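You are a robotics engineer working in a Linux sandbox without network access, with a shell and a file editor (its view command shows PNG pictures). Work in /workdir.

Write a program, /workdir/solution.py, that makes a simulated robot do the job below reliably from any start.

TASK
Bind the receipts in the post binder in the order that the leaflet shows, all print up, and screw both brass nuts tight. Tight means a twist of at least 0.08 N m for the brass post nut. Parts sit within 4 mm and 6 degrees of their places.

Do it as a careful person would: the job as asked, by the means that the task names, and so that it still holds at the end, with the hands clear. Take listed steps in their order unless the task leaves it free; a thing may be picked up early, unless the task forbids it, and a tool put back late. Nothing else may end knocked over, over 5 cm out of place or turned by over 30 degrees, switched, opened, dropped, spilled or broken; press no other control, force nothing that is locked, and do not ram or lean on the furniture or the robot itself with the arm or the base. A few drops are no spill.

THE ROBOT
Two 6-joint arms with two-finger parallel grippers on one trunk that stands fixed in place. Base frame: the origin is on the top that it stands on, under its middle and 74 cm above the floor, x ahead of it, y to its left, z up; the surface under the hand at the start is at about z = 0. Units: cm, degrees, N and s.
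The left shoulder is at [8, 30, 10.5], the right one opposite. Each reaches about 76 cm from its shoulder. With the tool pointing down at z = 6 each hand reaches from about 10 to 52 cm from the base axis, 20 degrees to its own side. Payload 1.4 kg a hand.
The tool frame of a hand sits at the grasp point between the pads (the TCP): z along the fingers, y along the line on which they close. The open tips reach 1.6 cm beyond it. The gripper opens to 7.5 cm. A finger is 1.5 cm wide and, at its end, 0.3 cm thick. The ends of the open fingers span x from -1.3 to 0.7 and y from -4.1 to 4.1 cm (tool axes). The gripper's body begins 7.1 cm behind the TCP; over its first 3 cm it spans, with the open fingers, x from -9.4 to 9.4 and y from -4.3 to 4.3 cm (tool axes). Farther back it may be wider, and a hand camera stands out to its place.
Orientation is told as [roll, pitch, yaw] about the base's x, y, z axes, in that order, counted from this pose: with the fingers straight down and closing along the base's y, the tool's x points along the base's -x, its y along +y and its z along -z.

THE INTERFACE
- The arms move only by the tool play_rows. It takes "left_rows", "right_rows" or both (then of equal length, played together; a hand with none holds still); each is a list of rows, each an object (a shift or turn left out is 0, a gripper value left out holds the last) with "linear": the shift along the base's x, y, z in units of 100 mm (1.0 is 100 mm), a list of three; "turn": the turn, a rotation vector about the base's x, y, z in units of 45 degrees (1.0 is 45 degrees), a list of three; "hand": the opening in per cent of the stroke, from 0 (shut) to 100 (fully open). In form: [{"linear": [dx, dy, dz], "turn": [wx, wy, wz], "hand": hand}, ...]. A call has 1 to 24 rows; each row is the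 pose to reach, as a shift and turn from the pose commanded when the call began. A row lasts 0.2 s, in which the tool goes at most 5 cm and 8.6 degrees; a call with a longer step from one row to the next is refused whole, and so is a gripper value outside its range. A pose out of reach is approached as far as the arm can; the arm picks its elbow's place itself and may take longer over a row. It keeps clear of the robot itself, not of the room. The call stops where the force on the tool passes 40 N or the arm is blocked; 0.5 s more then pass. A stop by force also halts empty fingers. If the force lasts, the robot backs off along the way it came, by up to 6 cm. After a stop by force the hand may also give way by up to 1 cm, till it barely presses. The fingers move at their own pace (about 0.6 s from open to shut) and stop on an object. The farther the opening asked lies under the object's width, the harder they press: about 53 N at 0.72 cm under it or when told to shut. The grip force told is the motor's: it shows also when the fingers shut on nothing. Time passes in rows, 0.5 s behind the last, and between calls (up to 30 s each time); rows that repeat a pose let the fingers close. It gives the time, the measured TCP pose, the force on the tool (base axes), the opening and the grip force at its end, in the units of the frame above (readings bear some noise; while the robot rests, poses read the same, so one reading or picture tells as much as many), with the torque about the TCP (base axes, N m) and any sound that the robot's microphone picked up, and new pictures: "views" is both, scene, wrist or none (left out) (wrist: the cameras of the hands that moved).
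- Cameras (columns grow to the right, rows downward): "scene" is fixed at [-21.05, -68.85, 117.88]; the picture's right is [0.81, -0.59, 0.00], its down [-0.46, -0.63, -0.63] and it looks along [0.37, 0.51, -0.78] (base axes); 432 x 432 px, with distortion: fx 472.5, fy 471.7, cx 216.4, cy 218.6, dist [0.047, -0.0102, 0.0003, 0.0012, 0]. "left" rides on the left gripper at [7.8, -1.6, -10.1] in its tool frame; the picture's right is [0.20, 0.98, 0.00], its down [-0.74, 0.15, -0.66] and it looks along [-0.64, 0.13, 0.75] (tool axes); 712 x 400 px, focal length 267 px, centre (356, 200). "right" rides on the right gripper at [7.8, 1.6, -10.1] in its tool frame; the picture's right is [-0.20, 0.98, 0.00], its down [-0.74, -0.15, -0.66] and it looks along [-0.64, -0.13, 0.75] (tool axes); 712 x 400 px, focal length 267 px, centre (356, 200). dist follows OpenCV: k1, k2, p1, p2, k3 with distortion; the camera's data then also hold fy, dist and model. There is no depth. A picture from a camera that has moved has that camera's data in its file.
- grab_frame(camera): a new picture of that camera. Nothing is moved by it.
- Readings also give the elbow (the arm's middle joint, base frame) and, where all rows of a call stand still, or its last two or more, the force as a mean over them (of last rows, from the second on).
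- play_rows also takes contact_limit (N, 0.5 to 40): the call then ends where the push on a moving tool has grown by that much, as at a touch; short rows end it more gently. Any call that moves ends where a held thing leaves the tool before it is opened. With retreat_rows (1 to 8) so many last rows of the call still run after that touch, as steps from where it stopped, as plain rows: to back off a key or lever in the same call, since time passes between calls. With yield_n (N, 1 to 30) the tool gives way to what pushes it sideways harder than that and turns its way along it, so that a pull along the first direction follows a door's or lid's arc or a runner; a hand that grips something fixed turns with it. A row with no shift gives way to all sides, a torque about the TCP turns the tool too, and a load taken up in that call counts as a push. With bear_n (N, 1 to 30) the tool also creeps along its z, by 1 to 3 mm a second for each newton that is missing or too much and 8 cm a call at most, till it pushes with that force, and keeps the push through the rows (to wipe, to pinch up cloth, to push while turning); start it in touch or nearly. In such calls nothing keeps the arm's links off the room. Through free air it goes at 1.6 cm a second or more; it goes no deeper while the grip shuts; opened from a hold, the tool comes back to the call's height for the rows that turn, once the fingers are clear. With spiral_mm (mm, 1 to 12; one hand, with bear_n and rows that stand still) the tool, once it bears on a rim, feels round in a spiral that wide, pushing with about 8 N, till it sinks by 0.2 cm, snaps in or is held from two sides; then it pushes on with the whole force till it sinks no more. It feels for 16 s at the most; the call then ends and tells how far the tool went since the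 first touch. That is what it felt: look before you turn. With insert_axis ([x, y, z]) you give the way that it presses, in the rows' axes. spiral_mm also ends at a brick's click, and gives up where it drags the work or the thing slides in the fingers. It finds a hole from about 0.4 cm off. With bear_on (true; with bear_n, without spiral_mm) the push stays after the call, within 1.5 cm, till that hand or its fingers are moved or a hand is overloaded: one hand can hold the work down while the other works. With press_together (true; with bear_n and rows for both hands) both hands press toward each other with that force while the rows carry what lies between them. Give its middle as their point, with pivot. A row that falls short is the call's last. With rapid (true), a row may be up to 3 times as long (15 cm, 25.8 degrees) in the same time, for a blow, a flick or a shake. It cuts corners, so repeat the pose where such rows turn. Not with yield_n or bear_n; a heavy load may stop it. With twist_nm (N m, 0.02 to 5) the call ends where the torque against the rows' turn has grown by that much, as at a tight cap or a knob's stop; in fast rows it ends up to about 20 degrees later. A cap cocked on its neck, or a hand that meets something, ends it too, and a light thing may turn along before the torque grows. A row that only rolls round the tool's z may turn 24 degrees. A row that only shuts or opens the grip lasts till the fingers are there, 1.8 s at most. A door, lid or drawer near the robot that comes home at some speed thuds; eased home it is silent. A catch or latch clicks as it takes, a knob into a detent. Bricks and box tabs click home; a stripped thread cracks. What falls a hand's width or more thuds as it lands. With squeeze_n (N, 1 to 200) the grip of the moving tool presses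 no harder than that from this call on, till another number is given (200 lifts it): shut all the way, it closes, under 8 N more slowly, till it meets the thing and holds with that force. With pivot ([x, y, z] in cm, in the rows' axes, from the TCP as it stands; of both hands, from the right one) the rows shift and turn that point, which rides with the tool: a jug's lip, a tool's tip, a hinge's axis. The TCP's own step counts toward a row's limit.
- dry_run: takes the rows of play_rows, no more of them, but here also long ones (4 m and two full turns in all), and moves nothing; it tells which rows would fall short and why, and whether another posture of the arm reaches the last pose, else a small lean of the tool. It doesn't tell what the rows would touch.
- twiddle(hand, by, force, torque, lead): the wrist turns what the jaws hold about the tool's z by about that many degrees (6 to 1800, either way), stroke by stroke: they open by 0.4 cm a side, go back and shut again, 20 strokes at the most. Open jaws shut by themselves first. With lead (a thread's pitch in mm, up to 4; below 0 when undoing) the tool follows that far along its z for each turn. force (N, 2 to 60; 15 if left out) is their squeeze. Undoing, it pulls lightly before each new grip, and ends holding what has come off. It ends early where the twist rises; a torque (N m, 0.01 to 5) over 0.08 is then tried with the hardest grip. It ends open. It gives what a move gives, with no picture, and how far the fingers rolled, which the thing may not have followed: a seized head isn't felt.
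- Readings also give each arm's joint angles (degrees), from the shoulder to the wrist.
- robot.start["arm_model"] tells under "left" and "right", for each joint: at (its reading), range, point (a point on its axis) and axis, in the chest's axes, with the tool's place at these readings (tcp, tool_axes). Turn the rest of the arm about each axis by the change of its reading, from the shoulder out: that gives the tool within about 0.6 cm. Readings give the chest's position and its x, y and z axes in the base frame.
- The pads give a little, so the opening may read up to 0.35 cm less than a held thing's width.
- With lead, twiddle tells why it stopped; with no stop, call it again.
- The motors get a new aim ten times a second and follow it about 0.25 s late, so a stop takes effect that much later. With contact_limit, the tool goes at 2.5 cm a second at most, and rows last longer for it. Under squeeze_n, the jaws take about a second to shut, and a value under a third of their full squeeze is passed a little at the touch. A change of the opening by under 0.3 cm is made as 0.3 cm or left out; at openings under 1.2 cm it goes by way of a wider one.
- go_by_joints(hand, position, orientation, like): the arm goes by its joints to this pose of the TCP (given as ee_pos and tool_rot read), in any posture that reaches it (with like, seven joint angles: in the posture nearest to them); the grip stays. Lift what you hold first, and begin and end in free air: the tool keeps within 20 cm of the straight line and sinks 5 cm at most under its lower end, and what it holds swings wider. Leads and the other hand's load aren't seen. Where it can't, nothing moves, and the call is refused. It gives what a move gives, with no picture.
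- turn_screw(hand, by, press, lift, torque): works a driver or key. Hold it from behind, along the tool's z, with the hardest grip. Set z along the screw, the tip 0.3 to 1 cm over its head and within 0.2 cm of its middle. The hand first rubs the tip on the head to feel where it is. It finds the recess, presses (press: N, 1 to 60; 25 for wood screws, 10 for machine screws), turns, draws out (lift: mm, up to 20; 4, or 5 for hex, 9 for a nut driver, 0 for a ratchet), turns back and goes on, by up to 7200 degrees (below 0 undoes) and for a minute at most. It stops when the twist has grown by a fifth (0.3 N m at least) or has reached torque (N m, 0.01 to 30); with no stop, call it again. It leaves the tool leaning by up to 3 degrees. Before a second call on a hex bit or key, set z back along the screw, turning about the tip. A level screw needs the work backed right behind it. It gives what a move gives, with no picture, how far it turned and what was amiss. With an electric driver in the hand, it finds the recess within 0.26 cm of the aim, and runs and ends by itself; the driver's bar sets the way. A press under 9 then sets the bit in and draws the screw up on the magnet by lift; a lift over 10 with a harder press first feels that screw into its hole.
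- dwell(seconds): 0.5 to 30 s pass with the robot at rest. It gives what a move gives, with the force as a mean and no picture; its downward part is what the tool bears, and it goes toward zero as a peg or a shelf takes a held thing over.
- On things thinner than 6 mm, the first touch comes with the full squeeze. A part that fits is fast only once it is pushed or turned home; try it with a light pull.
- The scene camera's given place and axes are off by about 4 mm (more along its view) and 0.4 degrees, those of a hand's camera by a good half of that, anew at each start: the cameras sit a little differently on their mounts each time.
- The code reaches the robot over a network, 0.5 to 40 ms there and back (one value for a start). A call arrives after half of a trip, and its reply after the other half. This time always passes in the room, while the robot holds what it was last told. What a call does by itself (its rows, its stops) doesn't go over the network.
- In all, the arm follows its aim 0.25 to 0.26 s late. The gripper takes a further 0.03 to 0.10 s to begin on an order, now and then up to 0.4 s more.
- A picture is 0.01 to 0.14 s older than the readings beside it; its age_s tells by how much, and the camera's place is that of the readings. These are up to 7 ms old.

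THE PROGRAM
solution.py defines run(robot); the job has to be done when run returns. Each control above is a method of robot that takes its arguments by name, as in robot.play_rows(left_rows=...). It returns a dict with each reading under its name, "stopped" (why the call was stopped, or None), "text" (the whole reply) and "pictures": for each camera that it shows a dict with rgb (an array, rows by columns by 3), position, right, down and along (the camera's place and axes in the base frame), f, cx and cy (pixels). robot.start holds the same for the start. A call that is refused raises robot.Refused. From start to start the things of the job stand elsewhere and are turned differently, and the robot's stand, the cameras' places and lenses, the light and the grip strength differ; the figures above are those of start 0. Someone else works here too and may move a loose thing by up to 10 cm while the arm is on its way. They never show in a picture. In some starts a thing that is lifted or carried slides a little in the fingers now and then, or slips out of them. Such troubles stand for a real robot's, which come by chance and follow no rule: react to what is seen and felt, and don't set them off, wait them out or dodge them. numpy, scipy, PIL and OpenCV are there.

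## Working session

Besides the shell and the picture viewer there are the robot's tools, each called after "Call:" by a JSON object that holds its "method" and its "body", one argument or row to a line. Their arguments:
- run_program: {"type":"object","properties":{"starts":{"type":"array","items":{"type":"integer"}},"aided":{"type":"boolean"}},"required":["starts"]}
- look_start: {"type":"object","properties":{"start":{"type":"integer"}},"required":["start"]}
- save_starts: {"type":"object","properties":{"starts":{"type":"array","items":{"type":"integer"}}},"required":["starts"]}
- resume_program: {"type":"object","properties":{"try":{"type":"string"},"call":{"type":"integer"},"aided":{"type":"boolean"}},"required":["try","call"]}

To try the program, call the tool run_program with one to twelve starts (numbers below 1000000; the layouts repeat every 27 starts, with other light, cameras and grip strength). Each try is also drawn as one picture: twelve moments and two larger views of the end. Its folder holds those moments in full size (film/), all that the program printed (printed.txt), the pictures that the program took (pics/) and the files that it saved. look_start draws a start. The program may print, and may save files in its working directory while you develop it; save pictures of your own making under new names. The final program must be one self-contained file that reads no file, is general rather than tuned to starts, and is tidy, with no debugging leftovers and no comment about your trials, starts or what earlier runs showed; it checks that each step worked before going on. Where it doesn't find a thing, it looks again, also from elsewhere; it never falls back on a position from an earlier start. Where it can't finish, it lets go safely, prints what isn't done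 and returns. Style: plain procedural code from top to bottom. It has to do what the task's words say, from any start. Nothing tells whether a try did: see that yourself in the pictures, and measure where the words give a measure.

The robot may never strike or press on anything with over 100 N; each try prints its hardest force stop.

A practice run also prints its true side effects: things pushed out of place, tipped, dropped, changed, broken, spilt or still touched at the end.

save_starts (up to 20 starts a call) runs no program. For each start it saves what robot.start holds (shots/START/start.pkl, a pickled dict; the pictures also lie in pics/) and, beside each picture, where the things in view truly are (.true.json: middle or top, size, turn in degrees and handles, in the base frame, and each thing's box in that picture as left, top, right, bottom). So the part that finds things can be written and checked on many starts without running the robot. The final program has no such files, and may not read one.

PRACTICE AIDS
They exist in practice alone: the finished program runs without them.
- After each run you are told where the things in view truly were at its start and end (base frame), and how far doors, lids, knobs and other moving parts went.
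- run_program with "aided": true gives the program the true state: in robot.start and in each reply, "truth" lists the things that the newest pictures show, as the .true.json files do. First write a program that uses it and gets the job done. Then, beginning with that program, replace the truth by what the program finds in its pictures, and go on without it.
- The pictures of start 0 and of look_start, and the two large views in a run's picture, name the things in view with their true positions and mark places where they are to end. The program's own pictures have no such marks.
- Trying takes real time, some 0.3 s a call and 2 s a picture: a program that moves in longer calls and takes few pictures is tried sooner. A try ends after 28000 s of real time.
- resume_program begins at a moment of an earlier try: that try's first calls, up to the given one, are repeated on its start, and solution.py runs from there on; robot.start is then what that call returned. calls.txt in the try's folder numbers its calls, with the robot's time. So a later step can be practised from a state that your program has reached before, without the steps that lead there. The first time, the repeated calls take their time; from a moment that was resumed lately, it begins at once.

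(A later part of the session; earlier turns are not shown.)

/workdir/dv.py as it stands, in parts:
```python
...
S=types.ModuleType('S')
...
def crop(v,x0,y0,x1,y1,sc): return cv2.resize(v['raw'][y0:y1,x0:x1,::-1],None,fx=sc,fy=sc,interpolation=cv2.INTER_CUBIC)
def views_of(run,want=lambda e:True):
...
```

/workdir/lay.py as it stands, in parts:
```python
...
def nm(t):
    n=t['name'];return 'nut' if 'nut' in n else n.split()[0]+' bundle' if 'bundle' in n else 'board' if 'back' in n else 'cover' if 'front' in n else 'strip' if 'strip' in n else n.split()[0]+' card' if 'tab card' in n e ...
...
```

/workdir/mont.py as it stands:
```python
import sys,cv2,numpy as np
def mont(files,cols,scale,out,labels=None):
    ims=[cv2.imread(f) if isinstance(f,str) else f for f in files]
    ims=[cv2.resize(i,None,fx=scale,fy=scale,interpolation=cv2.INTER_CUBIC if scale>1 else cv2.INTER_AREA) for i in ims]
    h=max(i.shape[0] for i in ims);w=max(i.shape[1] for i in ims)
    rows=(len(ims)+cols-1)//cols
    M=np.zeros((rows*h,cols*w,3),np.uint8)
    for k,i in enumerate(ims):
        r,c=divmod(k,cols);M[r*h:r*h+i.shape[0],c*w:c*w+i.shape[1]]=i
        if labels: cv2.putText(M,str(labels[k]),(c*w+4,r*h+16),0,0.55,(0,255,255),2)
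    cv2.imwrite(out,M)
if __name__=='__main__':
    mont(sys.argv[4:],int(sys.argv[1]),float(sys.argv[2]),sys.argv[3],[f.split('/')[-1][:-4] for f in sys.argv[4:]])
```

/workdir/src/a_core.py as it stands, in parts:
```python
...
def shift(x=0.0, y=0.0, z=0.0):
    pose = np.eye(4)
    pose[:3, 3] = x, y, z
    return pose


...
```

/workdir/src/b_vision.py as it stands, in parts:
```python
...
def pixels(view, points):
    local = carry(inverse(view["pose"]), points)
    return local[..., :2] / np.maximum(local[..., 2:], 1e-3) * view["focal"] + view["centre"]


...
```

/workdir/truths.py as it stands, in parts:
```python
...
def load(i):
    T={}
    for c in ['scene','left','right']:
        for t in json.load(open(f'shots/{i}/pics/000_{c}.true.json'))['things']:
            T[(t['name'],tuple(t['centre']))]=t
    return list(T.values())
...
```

```bash
cd /workdir && cat dv.py t30.py t34.py why.py | cut -c1-260
```

```text
import importlib.util,pickle,sys,glob,json,numpy as np,cv2,types,time,os
np.set_printoptions(precision=2,suppress=True,linewidth=200)
S=types.ModuleType('S')
exec(compile(''.join(open(f).read() for f in sorted(glob.glob('/workdir/src/[a-y]_*.py'))),'sol','exec'),S.__dict__)
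S.note=lambda *a:None
from mont import mont
def dots(im,view,P,col=(255,255,0),sc=1,o=(0,0)):
    for u in S.pixels(view,P):
        if abs(u).max()<2000: cv2.circle(im,tuple(np.int32(((u-o+.5)*sc-.5)*8)),5,col,-1,cv2.LINE_AA,3)
def draw(im,view,shape,pose,col=(255,255,0),sc=1,o=(0,0)):
    p,_=S.outline(shape,S.carry(S.inverse(pose),view['pose'][:3,3]),'both')
    if len(shape['holes']): p=np.vstack([p,S.hole_rims(shape)[0]])
    dots(im,view,S.carry(pose,p),col,sc,o)
def bgr(view): return np.uint8(np.clip(view['rgb'][...,::-1],0,255)).copy()
def crop(v,x0,y0,x1,y1,sc): return cv2.resize(v['raw'][y0:y1,x0:x1,::-1],None,fx=sc,fy=sc,interpolation=cv2.INTER_CUBIC)
def views_of(run,want=lambda e:True):
    d=glob.glob(f'/workdir/runs/{run}*')[0]
    L=pickle.load(open(d+'/log.pkl','rb'))
    fs=sorted((f for f in glob.glob(d+'/pics/*.png') if not os.path.basename(f).startswith('000')),key=lambda f:int(os.path.basename(f).split('_')[0]))
    S.start_arms(types.SimpleNamespace(start=pickle.load(open('/workdir/shots/0/start.pkl','rb'))))
    for e,f in zip(L,fs[len(fs)-len(L):] if len(fs)>=len(L) and len(L)%10 else fs):
        if not want(e): continue
        a=S.arms[e['hand']];a.update({k:e[k] for k in('q','offset','doubt','width','holds','grasped')})
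        a['mount']=e.get('mount',a['mount']);S.things.clear();S.things.update(e['things']);S.bound[:]=e['bound']
        pic=json.load(open(f[:-4]+'.json'));pic['rgb']=cv2.imread(f)[...,::-1]
        v=S.make_view(e['hand'],pic);v['log']=e;v['raw']=pic['rgb'];v['file']=f
        yield v
from dv import *
# replay binder measurements; argv: runs
R=[];out=[]
S.note=lambda tag,name,*a: out.append((tag,name,a))
for run in sys.argv[1:]:
    for v in views_of(run,lambda e:e['tag'] in('measure_binder','bind')):
        e=v['log'];names=list(e['bound'])
        if e['tag']=='bind': names=(S.STACK+S.NUTS)[:len(names)+1]
        guess=e['binder'] if e['binder'] is not None else e['things']['board'];out.clear();o=e['offset'].copy();t=time.time()
        b=S.see_binder(v,guess,names);sc=[float(a[1]) for tg,n,a in out if tg=='stud'][-2:];st=[a for tg,n,a in out if tg=='studs'];tp=[(round(a[0]['agree'],2),round(a[0]['seen'],2)) for tg,n,a in out if tg=='top']
        m=np.abs(st[0][0]).max() if st else 9;R.append((b is not None,m,len(st[0][0])//2 if st else 0,time.time()-t))
        if b is None or m>2.2 or len(st[0][0])<4 or 'strip' in names: print(run[-2:],e['n'],e['tag'][:4],names[-1:],b is not None,np.array(tp).ravel(),np.array(sc),st[0][0] if st else '',S.arms[v['hand']]['offset']-o,flush=True)
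R=np.array(R);print(len(R),R[:,0].mean(),np.percentile(R[:,1],[50,75,90]),R[:,3].mean())
from dv import *
out=[];S.note=lambda tag,name,*a: out.append((tag,name,a));ims=[]
for arg in sys.argv[1:]:
    run,n=arg.split(':');run=run if '_' in run else '018_start'+run
    for v in views_of(run,lambda e:e['n']==int(n)):
        e=v['log'];names=list(e['bound'])
        if e['tag']=='bind': names=(S.STACK+S.NUTS)[:len(names)+1]
        guess=e['binder'] if e['binder'] is not None else e['things']['board'];out.clear();p0=v['pose'].copy()
        b,studs=S.see_top(v,guess,names);tg,top,(f,exp)=[o for o in out if o[0]=='top'][0]
        o=np.array([170,0]);im=crop(v,170,0,540,300,1.4);draw(im,v,dict(S.shape_of(top)),f['pose'],(0,255,255),1.4,o)
        d=S.inverse(exp)@p0@S.inverse(v['pose'])@f['pose'];print(arg,top,'%.2f'%f['agree'],d[:3,3],S.turn_of(d),np.sqrt(np.diag(f['covariance'])))
        for m,at in studs: cv2.drawMarker(im,tuple(np.int32((at-o+.5)*1.4)),(0,255,0),0,9)
        cv2.putText(im,arg[-7:],(2,12),0,.5,(255,0,0));ims.append(im)
mont(ims,3,1,'v/a.png')
from dv import *
from lay import nm
# why.py RUN kind n n n : candidates and fit quality
run,kind=sys.argv[1:3];ns=[int(x) for x in sys.argv[3:]];ims=[]
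for v in views_of(run,lambda e:e['n'] in ns):
    sh=S.SHAPES[kind];mid=v['pose'][:3,3]+22*v['pose'][:3,2];im=v['raw'][...,::-1].copy()
    for g in S.candidates(v,sh,S.lying_heights(kind)[0],mid,26,5):
        g=g[0] if isinstance(g,tuple) else g
        f=S.fit(v,sh,g,{"nut": [1, 1, 0.2, 1, 1, 0.1], "strip": [1, 1, 0.7, 1, 3, 5]}.get(kind,[1,1,1,4,4,5]));o=S.turned_round(sh,f['pose'])
        col=(S.shows_colour(v,sh,g),S.shows_colour(v,sh,f['pose'])) if sh['colour'] in S.HUES else ''
        print(v['log']['n'],g[:3,3],round(S.yaw_of(g)),'->',f['pose'][:3,3],S.turn_of(f['pose']),'ag %.2f seen %.2f marks %.2f %.2f'%(f['agree'],f['seen'],S.marks(v,kind,f['pose']),S.marks(v,kind,o)),col,S.spot(v,v['hue'],f['pose'],(0,-2,0),.3))
        draw(im,v,sh,f['pose'])
    ims.append(im)
mont(ims,2,1,'v/a.png')
```

```bash
cd /workdir && cat t31.py; ./nt 029_start59 160 196 40 170; python3 t34.py 029_start59:219 029_start59:224 029_start59:227 029_start59:722 029_start59:178 029_start59:62
```

```text
from dv import *
# stud crops: args run:n
out=[];S.note=lambda tag,name,*a: out.append((tag,name,a));ims=[]
for arg in sys.argv[1:]:
    run,n=arg.split(':');run=run if '_' in run else '018_start'+run
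    for v in views_of(run,lambda e:e['n']==int(n)):
        e=v['log'];names=list(e['bound'])
        if e['tag']=='bind': names=(S.STACK+S.NUTS)[:len(names)+1]
        guess=e['binder'] if e['binder'] is not None else e['things']['board'];out.clear()
        b,studs=S.see_top(v,guess,names);b=guess if b is None else b
        for post in S.POSTS:
            tip=post+[0,0,7.6];u=np.int32(np.clip(S.pixels(v,S.carry(b,tip-[0,0,.4])),24,[688,376]));o=u-24;im=crop(v,*o,*(u+24),4)
            for m,at in studs:
                if m[0]==post[0]: cv2.drawMarker(im,tuple(np.int32((at-o+.5)*4)),(0,0,255),0,9)
            cv2.drawMarker(im,tuple(np.int32((S.pixels(v,S.carry(b,tip-[0,0,.4]))-o+.5)*4)),(0,255,0),1,7)
            cv2.putText(im,arg[-7:],(2,12),0,.4,(255,0,0));ims.append(im)
mont(ims,8,1,'v/a.png')
[161] dip [ 0.1 -0.02] exp [0.05 0.01] gap 0.60 sunk 1.02 
[162] press blue card 1.2 1.16
[163] press blue card 2.5 3.55
[164] held blue card ag 0.82 seen 0.77 d [ 0. -0.01 0. ] [0.44 0.05 0.04] T[32.4, 27.4] y-90.0 t8 z[4.1, 5.8] 
[165] lowered [-0.03 -0.05 0.13] F [5.7, -3.0, 1.5] T [0.07, 0.09, 0.07] w 5.51 g 50.6
[168] stud [ 0.75 -4. ] 0.45
[168] stud [ 1.5 -2.25] 0.37
[168] top blue card ag 0.89 seen 0.89 d [-0.09 -0.04 0.23] [0.1 0.89 0.03] T[32.4, 27.3] y-90.0 t0 z[2.9, 3.1] T[32.4, 27.4] y-90.0 t0 z[0.0, 8.3]
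[168] studs [ 0.43 -2.31 1.23 -2.1 ] [-0.07 0.04 -0.1 0.37]
[168] == plan blue bundle left straight lean 0 along -0 [0. 0. 3.3] [-0. -0. -0.] from [32.53 -4.28 0.9 ] [ 0. 0. -69.2]
[171] stud [-0.75 2.5 ] 0.46
[171] stud [ 0.5 -0.75] 0.43
[171] top blue card ag 0.85 seen 0.93 d [ 0.01 -0.09 0.15] [-0.03 -0.77 -0.88] T[32.4, 27.3] y-90.0 t0 z[2.9, 3.1] T[32.4, 27.4] y-90.0 t0 z[0.0, 8.3]
[171] studs [-0.4 1.05 0.79 -0.89] [ 0.08 0.05 -0.13 0.28]
[174] close blue bundle [ 0.36 -0.95 0.01] [ 0. 0. -1.88] T[33.4, -4.5] y-70.0 t0 z[0.0, 0.9]
[176] gripped [ 0.05 -0.08 0.04] F [5.5, -6.6, 7.4] T [-0.02, 0.28, -0.02] w 5.51 g 50.4
[178] held blue bundle ag 0.91 seen 0.90 d [-0.02 0.03 0.04] [-0.65 -0.21 0.04] T[33.4, -4.5] y-70.0 t0 z[4.5, 5.6] 
[180] held blue bundle ag 0.95 seen 0.90 d [0. 0. 0.] [-0.15 0.07 -0.05] T[32.3, 27.9] y-91.0 t1 z[10.6, 11.7] 
[182] dip [0.06 0.01] exp [0.07 0. ] gap 0.48 sunk 0.97 
[183] press blue bundle 1.2 1.14
[184] press blue bundle 2.5 1.17
[185] press blue bundle 4.0 1.44
[187] held blue bundle ag 0.99 seen 0.89 d [-0.02 -0.02 0.06] [ 1.75 -4.66 -0.28] T[32.7, 27.8] y-90.0 t3 z[9.3, 10.9] 
[189] dip [ 0.15 -0.04] exp [0.07 0. ] gap 0.50 sunk 0.28 
[191] held blue bundle ag 1.00 seen 0.89 d [-0.01 -0. 0. ] [ 0.22 -0.48 -0.02] T[32.5, 28.1] y-90.0 t4 z[9.8, 11.3] 
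[193] dip [-0. -0.01] exp [0.07 0. ] gap 0.56 sunk 0.29 
[195] held blue bundle ag 0.97 seen 0.89 d [-0. -0. 0.01] [ 0.05 -0.36 0.02] T[32.4, 28.1] y-90.0 t4 z[9.6, 11.1] 
029_start59:219 blue bundle 1.00 [-0.29 -0.33 -0.15] [-0.45 -0.49  0.07] [0.01 0.01 0.04 0.93 0.4  0.11]
029_start59:224 blue card 0.85 [-0.38 -0.61  0.86] [ 3.75 -0.79  0.36] [0.03 0.02 0.05 0.61 0.75 0.3 ]
029_start59:227 blue card 1.00 [-0.34 -0.05  0.89] [ 0.33 -0.16  0.13] [0.01 0.01 0.04 0.84 0.34 0.11]
029_start59:722 red card 0.20 [-0.15  0.38 -0.24] [1.89 1.89 0.36] [0.03 0.04 0.12 1.3  0.93 0.57]
029_start59:178 blue card 0.00 [-0. -0. -0.] [-0. -0.  0.] [1.  1.  0.6 2.  2.  5. ]
029_start59:62 green card 0.96 [-0.19 -0.15  0.27] [ 0.48 -0.59  0.45] [0.03 0.01 0.05 1.1  0.49 0.13]
```

View /workdir/v/a.png

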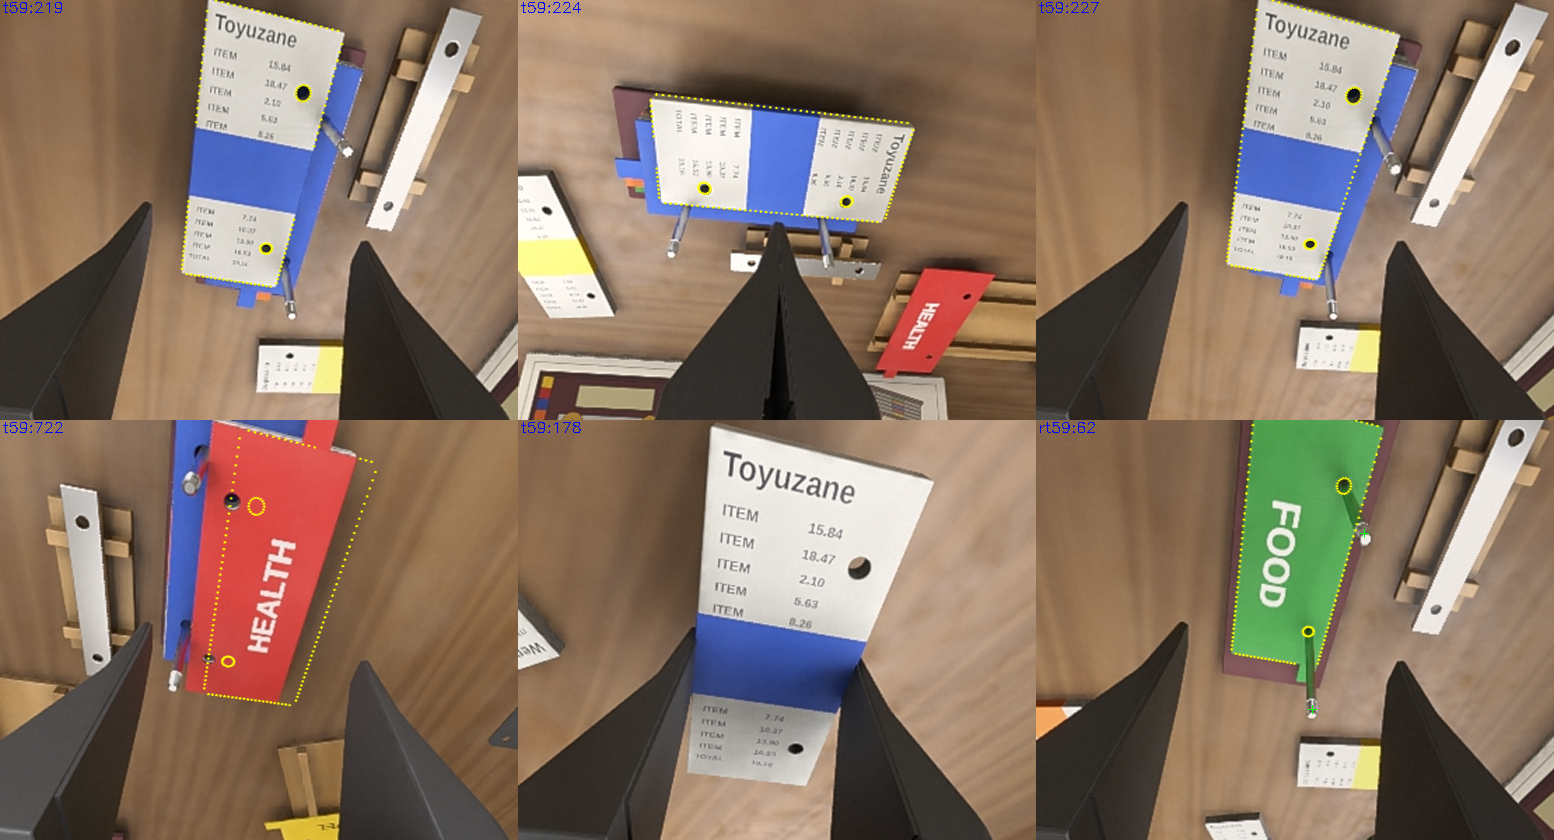

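```bash
cd /workdir && for d in runs/029*; do echo $d; grep -E ' (dip|press|lowered) ' $d/notes.txt | python3 -c "
import sys,re
o=''
for l in sys.stdin:
    t=l.split('] ',1)[1]
    if t.startswith('dip'): o+=' d'+re.search(r'sunk (\S+)',t).group(1)
    elif t.startswith('press'): o+=' p'+t.split()[-1]+('('+t.split()[1][:2]+t.split()[2][0]+')' if t.split()[-2]=='1.2' else '')
    else: o+=' L'+re.sub(' +',' ',t[8:t.index(']')+1])+'\n'
print(o)"; done | cut -c1-220 | head -50
```

```text
runs/029_start54
 d0.80 p0.93(grc) p1.09 p1.17 d0.87 p1.81(grc) L[-0.07 0.09 -0.11]
 d1.14 p2.04(grb) L[-0.09 -0.04 0.19]
 d1.00 p2.2(orc) L[-0.15 0.07 -0.13]
 d1.08 p2.42(orb) L[-0.08 0.01 0.2 ]
 d0.91 p1.06(blc) p1.11 p1.24 d0.84 p1.96(blc) L[-0. 0.12 -0.24]

runs/029_start59
 d1.03 p2.24(grc) L[-0.21 0.03 0.21]
 d0.85 p1.95(grb) L[-0.1 -0.05 0.28]
 d0.15 d0.93 p1.0(orc) p3.15 L[-0.08 -0.08 0.08]
 d1.02 p2.11(orb) L[-0.09 0.06 0.16]
 d1.02 p1.16(blc) p3.55 L[-0.03 -0.05 0.13]
 d0.97 p1.14(blb) p1.17 p1.44 d0.28 d0.29 d0.23 d0.19 d0.22 d0.24 d1.00 p2.2(blb) L[-0.31 0.31 1.16]
 d0.98 p2.09(rec) L[ 0.02 -0.03 0.12]
 d1.01 p2.17(reb) L[-0.29 -0.04 0.27]
 d0.95 p2.07(yec) L[ 0.02 -0.03 0.1 ]
 d0.99 p2.24(yeb) L[-0.26 0.02 0.29]
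 d0.97 p1.78(co1) L[-0.1 0.11 0.23]
 d0.93 p1.28(st1) p1.35 p1.48 L[-0.11 0.05 0.03]
 d0.92 L[-0.26 -0.11 -0.28]

runs/029_start61
 d1.05 p2.21(grc) L[-0.12 -0.06 -0.08]
 d0.78 p2.11(grb) L[-0.06 -0. 0.11]
 d1.02 p1.15(orc) p3.25 L[-0.04 -0.16 0.05]
 d0.95 p1.98(orb) L[-0.05 0.05 0.14]
 d0.80 p1.89(blc) L[-0.08 -0.08 -0.15]
 d0.92 p1.06(blb) p1.08 p1.16 d1.00 p2.26(blb) L[-0.01 0.1 -0.05]
 d1.13 p2.32(rec) L[-0.05 0.01 -0.01]
 d1.00 p2.14(reb) L[0.03 0.06 0.14]
 d0.99 p2.34(yec) L[-0. -0.01 -0.19]
 d1.04 p2.23(yeb) L[ 0.01 -0.02 0.17]
 d0.10 d0.08 d0.99 p1.91(co1) L[-0.02 0.08 -0.04]
 d1.03 p1.16(st1) p1.25 p1.34 L[-0.03 -0.02 -0.23]
 d0.57 L[ 0.03 -0.13 0.04]
 d0.13 d0.54 L[ 0.01 -0.03 0.12]
```

```bash
cd /workdir && cat > t42.py <<'E'
from dv import *
# raw crops: run:n ...
ims=[]
for arg in sys.argv[1:]:
    run,ns=arg.split(':');ns=[int(x) for x in ns.split(',')]
    for v in views_of(run,lambda e:e['n'] in ns):
        im=crop(v,150,0,560,330,1.25);cv2.putText(im,'%s %d %s'%(run[-3:],v['log']['n'],v['log']['tag']),(2,12),0,.5,(255,0,0));ims.append(im)
mont(ims,3,1,'v/a.png')
E
python3 t42.py 029_start59:58,164,180,187,211,215
```

```text
(no output)
```

View /workdir/v/a.png

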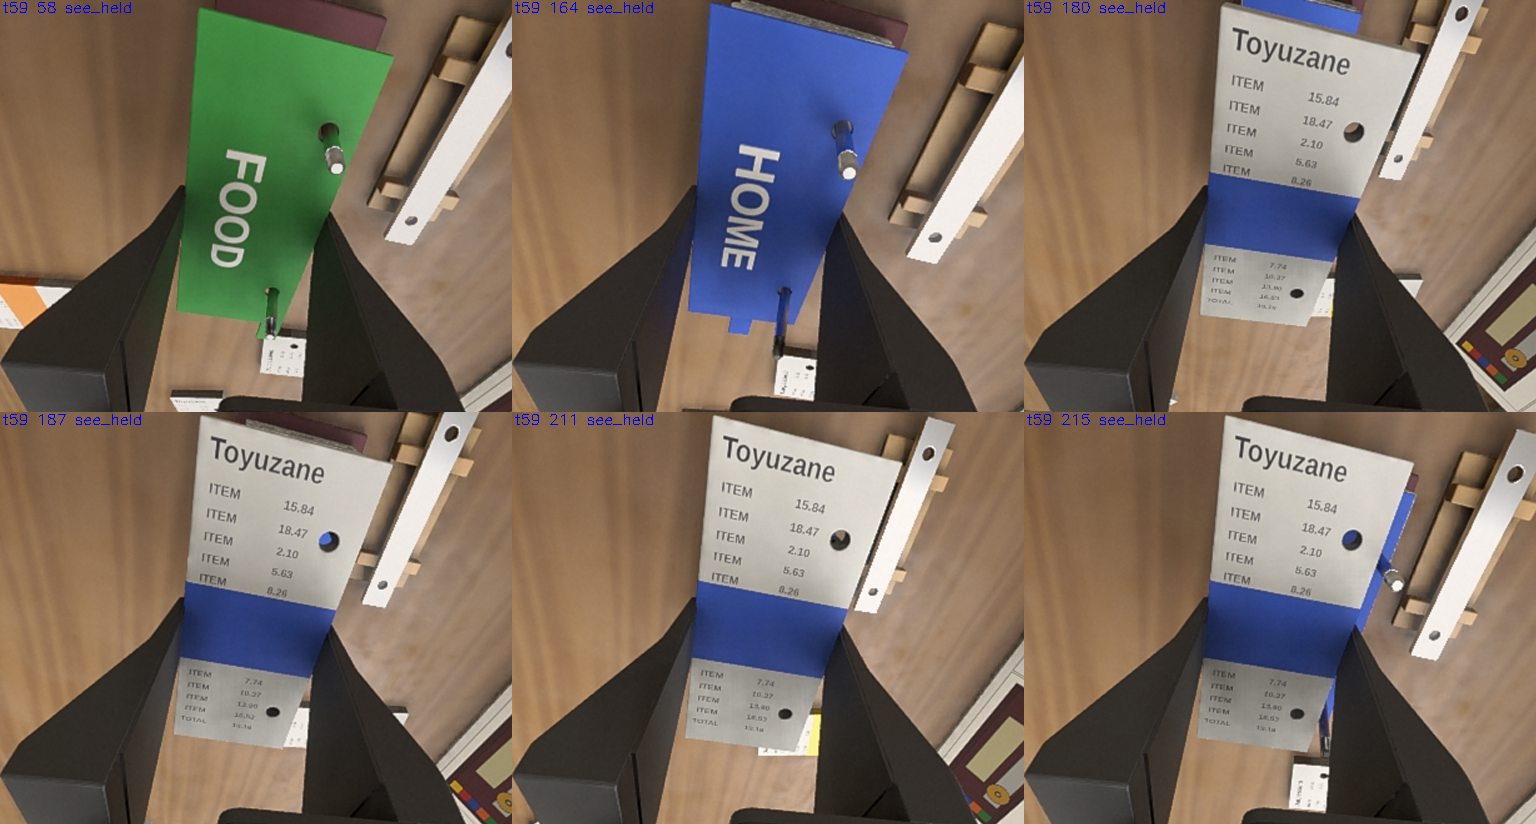

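```bash
cd /workdir && ./nt 029_start61 160 300 200 200 | grep -v -E ' stud|studs' | head -50
```

```text
[160] press orange bundle 1.2 1.98
[161] held orange bundle ag 0.82 seen 0.88 d [0. 0. 0.02] [-0.29 -0.08 0.02] T[32.3, 17.9] y-90.0 t4 z[6.0, 7.5] 
[162] lowered [-0.05 0.05 0.14] F [6.4, -1.2, 1.8] T [-0.05, 0.09, 0.08] w 5.49 g 56.4
[165] top orange bundle ag 0.91 seen 0.91 d [-0.06 -0.03 0.07] [ 0.24 -0.11 0.05] T[32.3, 18.0] y-91.0 t0 z[2.0, 2.9] T[32.4, 17.4] y-91.0 t0 z[0.0, 8.3]
[165] == relay blue card left straight lean -20 along 0 [20. 17.87 0.2 ] [ 0. 0. -80.] from [20.74 32.62 1.5 ] [0. 0. 4.17]
[168] close blue card [-0.09 -0.13 0.01] [ 0. 0. -1.56] T[21.1, 32.6] y3.0 t0 z[1.3, 1.5]
[170] gripped [-0.02 -0.02 -0. ] F [1.0, 1.5, 4.0] T [-0.18, -0.21, -0.01] w 5.49 g 57.0
[172] held blue card ag 0.98 seen 0.77 d [-0. -0.03 -0.02] [ 0.19 0.11 -0.06] T[21.2, 32.6] y3.0 t1 z[5.8, 6.2] 
[176] == plan blue card left straight lean 0 along -0 [0. 0. 2.4] [-0. 0. 0.] from [20. 17.87 0.2 ] [ 0. 0. -80.]
[179] top orange bundle ag 0.90 seen 0.89 d [-0.06 -0.05 -0. ] [-0. -0.16 -0.2 ] T[32.3, 18.0] y-91.0 t0 z[2.0, 2.9] T[32.4, 17.4] y-91.0 t0 z[0.0, 8.3]
[182] close blue card [ 0. -0.68 0.82] [ 0. 0. -1.33] T[19.2, 17.3] y-81.0 t7 z[0.0, 1.8]
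[186] gripped [-0.45 0.1 1.14] F [-5.2, -0.5, 21.7] T [-0.24, -0.72, 0.1] w 1.84 g 56.7
[186] TROUBLE blue card the fingers missed it
[187] !! play_rows None ["left hand out of reach, approached as far as the arm can: row 1 (row 1: the arm can't take that pose from this posture; short by 0.0 cm and 3.0 degrees)", ]
[189] == plan blue card left straight lean 8 along -0 [0. 0. 2.4] [0. 0. 0.] from [19.33 17.75 1.02] [ 0. 0. -81.33]
[192] top orange bundle ag 0.88 seen 0.99 d [ 0.05 -0.01 -0.03] [-0.44 0.12 0.04] T[32.3, 18.0] y-91.0 t0 z[2.0, 2.9] T[32.4, 17.4] y-91.0 t0 z[0.0, 8.3]
[195] close blue card [ 0.06 1.05 -0. ] [0. 0. 3.22] T[20.2, 17.5] y-77.0 t8 z[0.0, 1.7]
[199] !! play_rows stopped in row 1 (left hand): the force on the tool passed its limit at 42 N (the readings are from after the stop); the commanded pose is now the measured one ['stopped in row 1 (l
[199] gripped [-1.36 -0.08 0.05] F [-0.2, 1.0, 6.0] T [-0.2, 0.16, 0.01] w 5.98 g 0.1
[201] held blue card ag 0.15 seen 0.87 d [ 0.1 -0.32 0.17] [-0.1 -1.36 1.73] T[18.8, 17.2] y-73.0 t0 z[0.9, 1.1] 
[203] held blue card ag 0.25 seen 0.85 d [ 1.93 0.02 -0.01] [ 0.06 -0.45 -1.05] T[18.8, 17.2] y-73.0 t0 z[0.9, 1.1] 
[203] TROUBLE blue card it is not to be seen in the fingers
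[209] == plan blue card left straight lean -10 along 0 [0. 0. 2.4] [-0. 0. -0.] from [20. 7.87 0.2 ] [ 0. 0. -60.]
[212] top orange bundle ag 0.93 seen 1.00 d [ 0. -0.07 0.04] [ 0.14 -0.17 0.17] T[32.3, 18.0] y-90.0 t0 z[2.0, 2.9] T[32.4, 17.4] y-91.0 t0 z[0.0, 8.3]
[215] close blue card None T[18.7, 17.5] y-72.0 t10 z[0.0, 2.1]
[217] TROUBLE blue card it is not where it was
[255] == plan blue card left straight lean -10 along 0 [0. 0. 2.4] [ 0. 0. -0.] from [18.86 17.98 1.5 ] [ 0. 0. -72.25]
[258] top orange bundle ag 0.93 seen 1.00 d [-0. -0.03 -0.02] [ 0.04 -0.08 0.01] T[32.3, 18.0] y-90.0 t0 z[2.0, 2.9] T[32.4, 17.4] y-91.0 t0 z[0.0, 8.3]
[261] close blue card [ 0.01 -0.02 -0.32] [ 0. 0. -0.05] T[18.7, 17.5] y-72.0 t10 z[0.0, 2.1]
[265] gripped [-0.52 0.07 1.26] F [-2.8, -3.1, 17.6] T [-0.12, -0.61, -0.14] w 1.4 g 57.1
[265] TROUBLE blue card the fingers missed it
[268] == relay blue card left straight lean 0 along 2 [18. 15.87 0.2 ] [ -0. -0. -140.] from [18.84 17.97 1.18] [ 0. 0. -72.3]
[271] close blue card [ 0.12 1.06 -0.14] [0. 0. 1.77] T[19.7, 17.8] y-70.0 t10 z[0.0, 1.8]
[275] gripped [0.8 0.34 0.31] F [0.8, -0.7, 11.2] T [-0.03, 0.03, -0.01] w 0.13 g 56.7
[275] TROUBLE blue card the fingers missed it
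[277] == plan blue card left straight lean -10 along 0 [0. 0. 2.4] [ 0. -0. 0.] from [19.89 18.18 1.04] [ 0. 0. -70.52]
[280] top orange bundle ag 0.93 seen 1.00 d [-0.06 -0.03 0.01] [ 0.08 -0.07 -0.15] T[32.3, 18.0] y-90.0 t0 z[2.0, 2.9] T[32.4, 17.4] y-91.0 t0 z[0.0, 8.3]
[283] close blue card [ 0.26 -0.82 0.36] [0. 0. 6.79] T[18.8, 17.6] y-63.0 t0 z[0.9, 1.1]
[287] gripped [-0.19 -0.18 0.09] F [2.0, -1.0, 7.5] T [-0.17, 0.28, 0.02] w 5.47 g 56.7
[289] held blue card ag 0.93 seen 0.77 d [ 0. -0.27 -0.07] [-0.95 -0.32 1.3 ] T[19.0, 17.7] y-62.0 t1 z[4.9, 5.3] 
[291] held blue card ag 0.95 seen 0.77 d [-0. -0.01 0.02] [-0.1 -0.1 -0.06] T[32.1, 17.1] y-91.0 t1 z[10.6, 10.8] 
[293] dip [ 0.03 -0.1 ] exp [ 0.07 -0.08] gap 0.73 sunk 0.80 
[294] press blue card 1.2 1.89
[295] held blue card ag 0.94 seen 0.77 d [ 0. -0. -0.03] [-0.38 -8.91 -0.35] T[32.3, 17.4] y-90.0 t8 z[5.4, 7.6] 
[296] lowered [-0.08 -0.08 -0.15] F [0.5, 1.8, 2.8] T [-0.06, 0.23, -0.05] w 5.47 g 56.6
[299] top blue card ag 0.89 seen 1.00 d [ 0.02 -0.03 0.24] [0.61 1.53 0.4 ] T[32.4, 17.3] y-90.0 t0 z[2.9, 3.1] T[32.3, 17.4] y-91.0 t0 z[0.0, 8.3]
[299] == relay blue bundle right flip lean -0 along 0 [24. -4.13 0.9 ] [ -0. -0. -120.] from [ 36.09 -17.35 0.9 ] [ 0. 0. 168.26]
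```

```bash
cd /workdir && python3 t42.py 029_start61:183,202,212,214,216,262 029_start54:182,189,191
```

```text
(no output)
```

View /workdir/v/a.png

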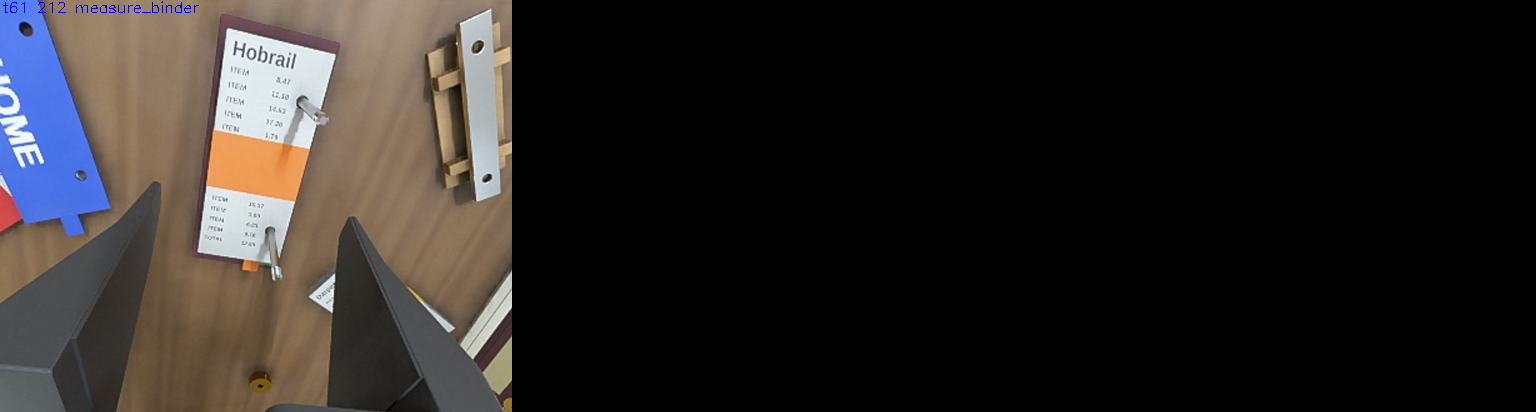

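```bash
cd /workdir && cat > t43.py <<'E'
from dv import *
for run in sys.argv[1:]:
    d=glob.glob(f'/workdir/runs/{run}*')[0];L=pickle.load(open(d+'/log.pkl','rb'))
    first=[i for i,e in enumerate(L) if e['tag'] not in('look_at',)][0];e=L[first]
    print(run,'looks',first,'call',e['n'],'missing',[n for n in S.STACK+S.NUTS if n not in e['things']])
    T=json.load(open(d+'/layout.json'))
    from lay import nm
    for t in T:
        n=nm(t)
        if n in e['things'] and n!='board':
            err=(e['things'][n]@S.shift(x=.7*('card' in n)))[:2,3]-t['centre'][:2]
            if np.linalg.norm(err)>1.5: print('   ',n,err)
E
python3 t43.py 029_start54 029_start59 029_start61; cat t28.py | cut -c1-250; python3 - <<'E'
import pickle
L=pickle.load(open('/workdir/runs/029_start54/log.pkl','rb'));print([(e['n'],e['tag'][:6]) for e in L if 170<e['n']<215]); print([e['things'].get('blue bundle')[:3,3] for e in L if 170<e['n']<215 and 'blue bundle' in e['things']])
E
```

```text
029_start54 looks 7 call 26 missing []
    blue bundle [-1.21  1.2 ]
    yellow bundle [-1.62  0.09]
029_start59 looks 15 call 45 missing []
    red bundle [-1.47 -0.61]
    yellow bundle [-1.51 -0.15]
029_start61 looks 22 call 69 missing ['red bundle']
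from lay import *
# t28.py name RUN...: survey views in which the thing should show
name=sys.argv[1];ims=[]
for run in sys.argv[2:]:
    d=glob.glob(f'runs/{run}*')[0];T=json.load(open(d+'/layout.json'));t=[t for t in T if nm(t)==name][0];k=0
    kind=S.kind_of(name);sh=S.SHAPES[kind];print(run,t['centre'],t['yaw'])
    for v in views_of(run,lambda e:e['tag'] in('survey','look_at') and not e['bound'] and not e['holds']):
        u=S.pixels(v,np.array([t['centre']]))[0]
        if not(60<u[0]<650 and 20<u[1]<330): continue
        im=v['raw'][...,::-1].copy();mid=v['pose'][:3,3]+22*v['pose'][:3,2];ok=False
        for g in S.candidates(v,sh,S.lying_heights(kind)[0],mid,26,5):
            if np.linalg.norm(g[:2,3]-t['centre'][:2])>5: continue
            f=S.fit(v,sh,g,{"nut": [1, 1, 0.2, 1, 1, 0.1], "strip": [1, 1, 0.7, 1, 3, 5]}.get(kind,[1,1,1,4,4,5]));o=S.turned_round(sh,f['pose']);r=S.recognise(v,kind,g);ok=r is not None
            print('  ',v['log']['n'],f['pose'][:3,3],S.turn_of(f['pose']),'ag %.2f seen %.2f marks %.2f %.2f'%(f['agree'],f['seen'],S.marks(v,kind,f['pose']),S.marks(v,kind,o)),ok,ok and S.name_for(v,kind,r) if kind=='bundle' else '')
            draw(im,v,sh,f['pose'])
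        cv2.putText(im,f'{run} {v["log"]["n"]}',(5,20),0,.6,(255,255,255),2);ims.append(im);k+=1
        if k>=2 or ok and kind!='bundle': break
mont(ims,2,1,'v/a.png')
[(171, 'see_he'), (175, 'see_he'), (179, 'bind'), (183, 'look_a'), (188, 'look_a'), (190, 'look_a'), (192, 'look_a'), (197, 'look_a'), (199, 'look_a'), (201, 'look_a'), (206, 'look_a'), (209, 'look_a'), (212, 'look_a'), (214, 'look_a')]
[array([ 60.68986499, -26.20322021,   0.9       ]), array([ 60.68986499, -26.20322021,   0.9       ]), array([ 60.68986499, -26.20322021,   0.9       ]), array([ 60.68986499, -26.20322021,   0.9       ]), array([ 60.55720246, -26.6012076 ,   0.9       ]), array([ 60.4098943 , -26.52291933,   0.9       ]), array([ 60.43038727, -26.40593029,   0.9       ])]
```

```bash
cd /workdir && python3 why.py 029_start54 bundle 183 188 190 192 | cut -c1-200 | head -20; cp v/a.png v/b.png; python3 - <<'E'
import sys;sys.path.insert(0,'/workdir')
from dv import *
ims=[]
for v in views_of('029_start61',lambda e:e['n']<70 and e['tag']=='look_at'):
    u=S.pixels(v,np.array([[14.5,11.7,.9]]))[0];print(v['log']['n'],v['hand'],u.round(),end='; ')
    if 20<u[0]<690 and -20<u[1]<400: ims.append(v['log']['n'])
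print(ims)
E
```

```text
183 [ 61.72 -26.66   0.9 ] 110 -> [ 61.74 -26.79   1.14] [ -0.96   0.1  104.9 ] ag 0.94 seen 1.00 marks 2.04 0.11 (False, False) [-0.19  0.59]
183 [ 59.02 -14.96   0.9 ] 0 -> [ 58.85 -15.02   0.94] [-3.66 -0.51  2.03] ag 0.37 seen 0.55 marks 0.01 0.05 (False, False) [ 0.11 -0.08]
183 [ 66.22 -29.81   0.9 ] 10 -> [ 66.53 -29.57   0.92] [-2.9  -1.01 13.65] ag 0.49 seen 0.76 marks 0.12 0.03 (False, False) [ 0.38 -0.4 ]
183 [ 60.37 -19.91   0.9 ] 100 -> [ 60.47 -20.43   0.52] [  5.9  -12.27 113.07] ag 0.35 seen 1.00 marks 0.03 0.10 (False, False) [ 0.32 -0.3 ]
183 [76.57 -5.96  0.9 ] 20 -> [76.92 -5.3  -1.1 ] [-0.55 20.91 24.67] ag 0.50 seen 1.00 marks 0.00 0.00 (False, False) [ 0.16 -0.14]
188 [ 61.84 -27.08   0.9 ] 100 -> [ 61.73 -27.15   1.11] [ -1.11   0.26 104.59] ag 0.92 seen 1.00 marks 1.94 0.07 (False, False) [-0.2   0.59]
188 [ 59.14 -15.38   0.9 ] 0 -> [ 58.98 -15.42   1.1 ] [-2.63  0.44  2.  ] ag 0.37 seen 0.56 marks 0.01 0.05 (False, False) [ 0.12 -0.08]
188 [ 66.34 -30.23   0.9 ] 10 -> [ 66.65 -30.01   0.77] [-1.83 -1.3  14.04] ag 0.44 seen 0.79 marks 0.09 0.03 (False, False) [ 0.39 -0.39]
188 [ 60.49 -20.33   0.9 ] 100 -> [ 60.23 -20.92   0.74] [  6.71 -12.21 114.27] ag 0.36 seen 0.99 marks 0.07 0.07 (False, False) [ 0.31 -0.27]
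188 [ 57.34 -24.38   0.9 ] 10 -> [ 57.25 -24.49   0.97] [-0.63 -0.78 14.67] ag 0.47 seen 0.51 marks 0.02 0.05 (False, False) [ 0.31 -0.21]
190 [ 60.66 -26.87   0.9 ] 110 -> [ 60.82 -26.74   0.92] [ -0.64  -0.12 104.98] ag 1.00 seen 1.00 marks 1.65 0.07 (True, True) [-0.27  0.62]
190 [ 64.71 -15.62   0.9 ] 0 -> [ 64.37 -14.23   0.81] [-2.04 -3.21 -0.61] ag 0.40 seen 1.00 marks 0.06 0.02 (True, True) [ 0.05 -0.07]
190 [ 59.31 -15.62   0.9 ] 0 -> [ 59.53 -14.88   1.51] [-0.18  0.19  2.07] ag 0.51 seen 0.90 marks 0.08 0.29 (True, True) [ 0.04 -0.05]
190 [ 29.61 -59.72   0.9 ] 20 -> [ 30.11 -60.78   0.39] [ 7.5   3.31 20.64] ag 0.38 seen 0.85 marks 0.16 0.02 (False, False) [ 0.23 -0.27]
190 [ 36.36 -60.62   0.9 ] 140 -> [ 36.17 -60.79   0.61] [  2.21  -3.53 139.38] ag 0.24 seen 1.00 marks 0.13 0.07 (False, False) [ 0.22 -0.27]
192 [ 62.5  -26.83   0.9 ] 100 -> [ 61.96 -26.71   1.75] [ -1.56  -0.35 104.79] ag 0.94 seen 1.00 marks 2.04 0.09 (False, False) [-0.19  0.59]
192 [ 60.7  -14.68   0.9 ] 0 -> [ 61.21 -14.52   1.12] [ 5.45 -1.51  1.65] ag 0.34 seen 0.62 marks 0.75 0.17 (False, False) [ 0.12 -0.09]
192 [ 58.   -23.23   0.9 ] 10 -> [ 57.93 -23.91   1.06] [-0.47 -1.75 14.92] ag 0.51 seen 0.48 marks 0.02 0.06 (False, False) [ 0.29 -0.2 ]
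192 [77.8  -3.88  0.9 ] 20 -> [76.3  -4.13  0.5 ] [-8.06 17.34 29.27] ag 0.51 seen 1.00 marks 0.00 0.01 (False, False) [ 0.17 -0.14]
7 left [-1318157. -7549577.]; 9 left [ 317. -535.]; 12 right [ 1928. -1225.]; 15 left [-1805465. -8052811.]; 17 left [ 172. -185.]; 20 left [ -3166768. -10174664.]; 22 left [  79. -689.]; 25 right [464. 307.]; 27 right [ 7837676. -7494561.]; 30 left [-1985077. -8340149.]; 33 right [1553. -782.]; 36 left [-3450556. -9367906.]; 38 left [ -2518077. -10602140.]; 40 left [-2735548. -9485953.]; 42 left [   2. -229.]; 45 right [1377. -428.]; 49 left [420. -18.]; 53 right [623. 105.]; 57 left [396. 176.]; 61 right [300. 326.]; 63 right [ 8871456. -9454977.]; 66 left [ 120. -240.]; [25, 49, 53, 57, 61]
```

View /workdir/v/b.png

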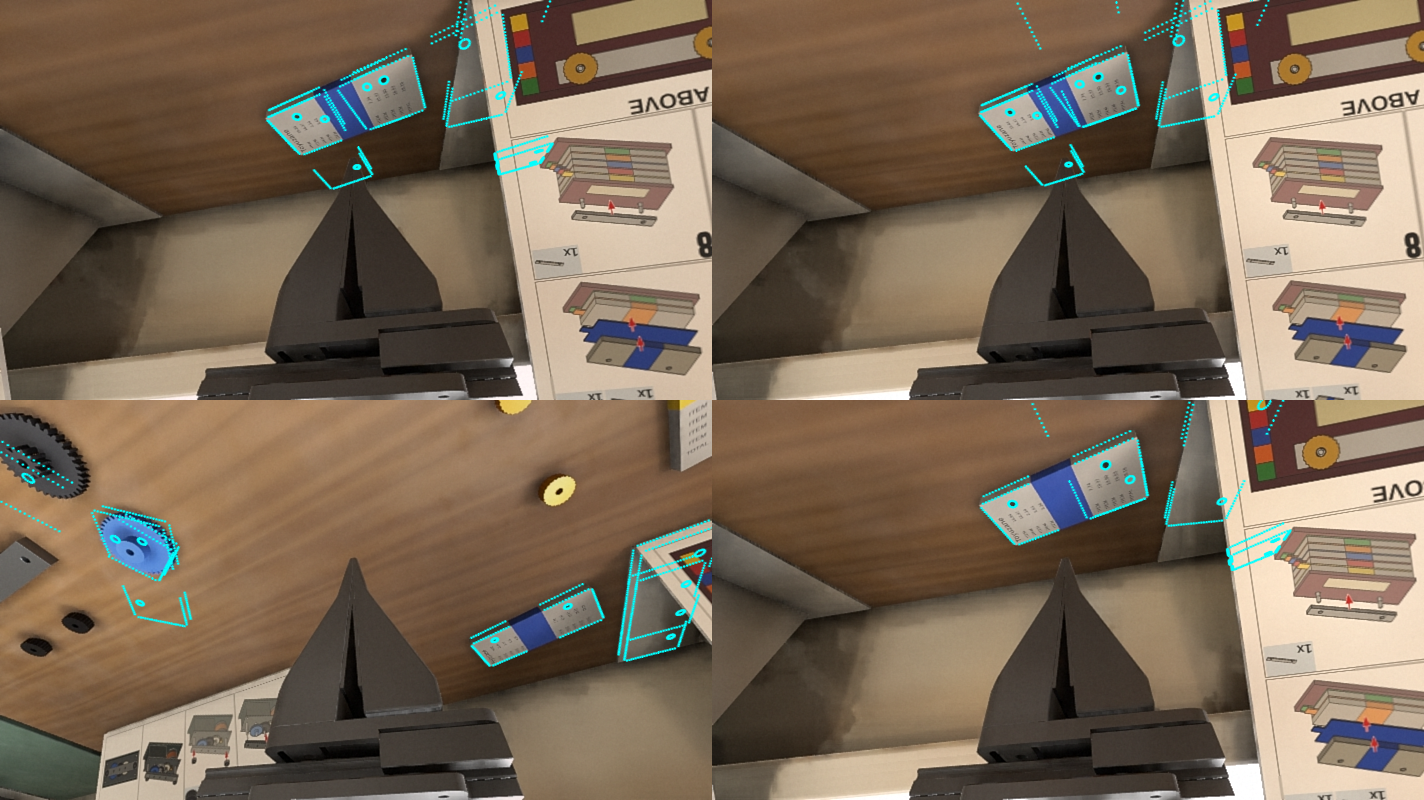

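```bash
cd /workdir && python3 why.py 029_start61 bundle 25 49 53 57 61 | cut -c1-160 | awk '{ if ($0 ~ /\[ ?1[2-8]\.[0-9]* +(9|1[0-4])\./) print}' | head; python3 -c "
import cv2;a=cv2.imread('v/a.png');cv2.imwrite('v/a.png',cv2.resize(a,None,fx=.8,fy=.8,interpolation=cv2.INTER_AREA))"
```

```text
25 [13.33 10.68  0.9 ] 130 -> [13.5  10.66  0.66] [  1.24  -3.19 126.92] ag 0.60 seen 0.61 marks 0.08 0.00 (False, False) None
49 [15.61 10.04  0.9 ] 40 -> [15.41 10.12  1.02] [-0.1   1.9  41.68] ag 0.36 seen 0.45 marks 0.00 0.26 (False, False) [ 0.21 -0.17]
57 [14.5  11.38  0.9 ] 40 -> [14.57 11.43  1.06] [-0.22  0.61 42.04] ag 0.80 seen 0.66 marks 2.75 0.06 (True, False) [ 0.99 -0.02]
```

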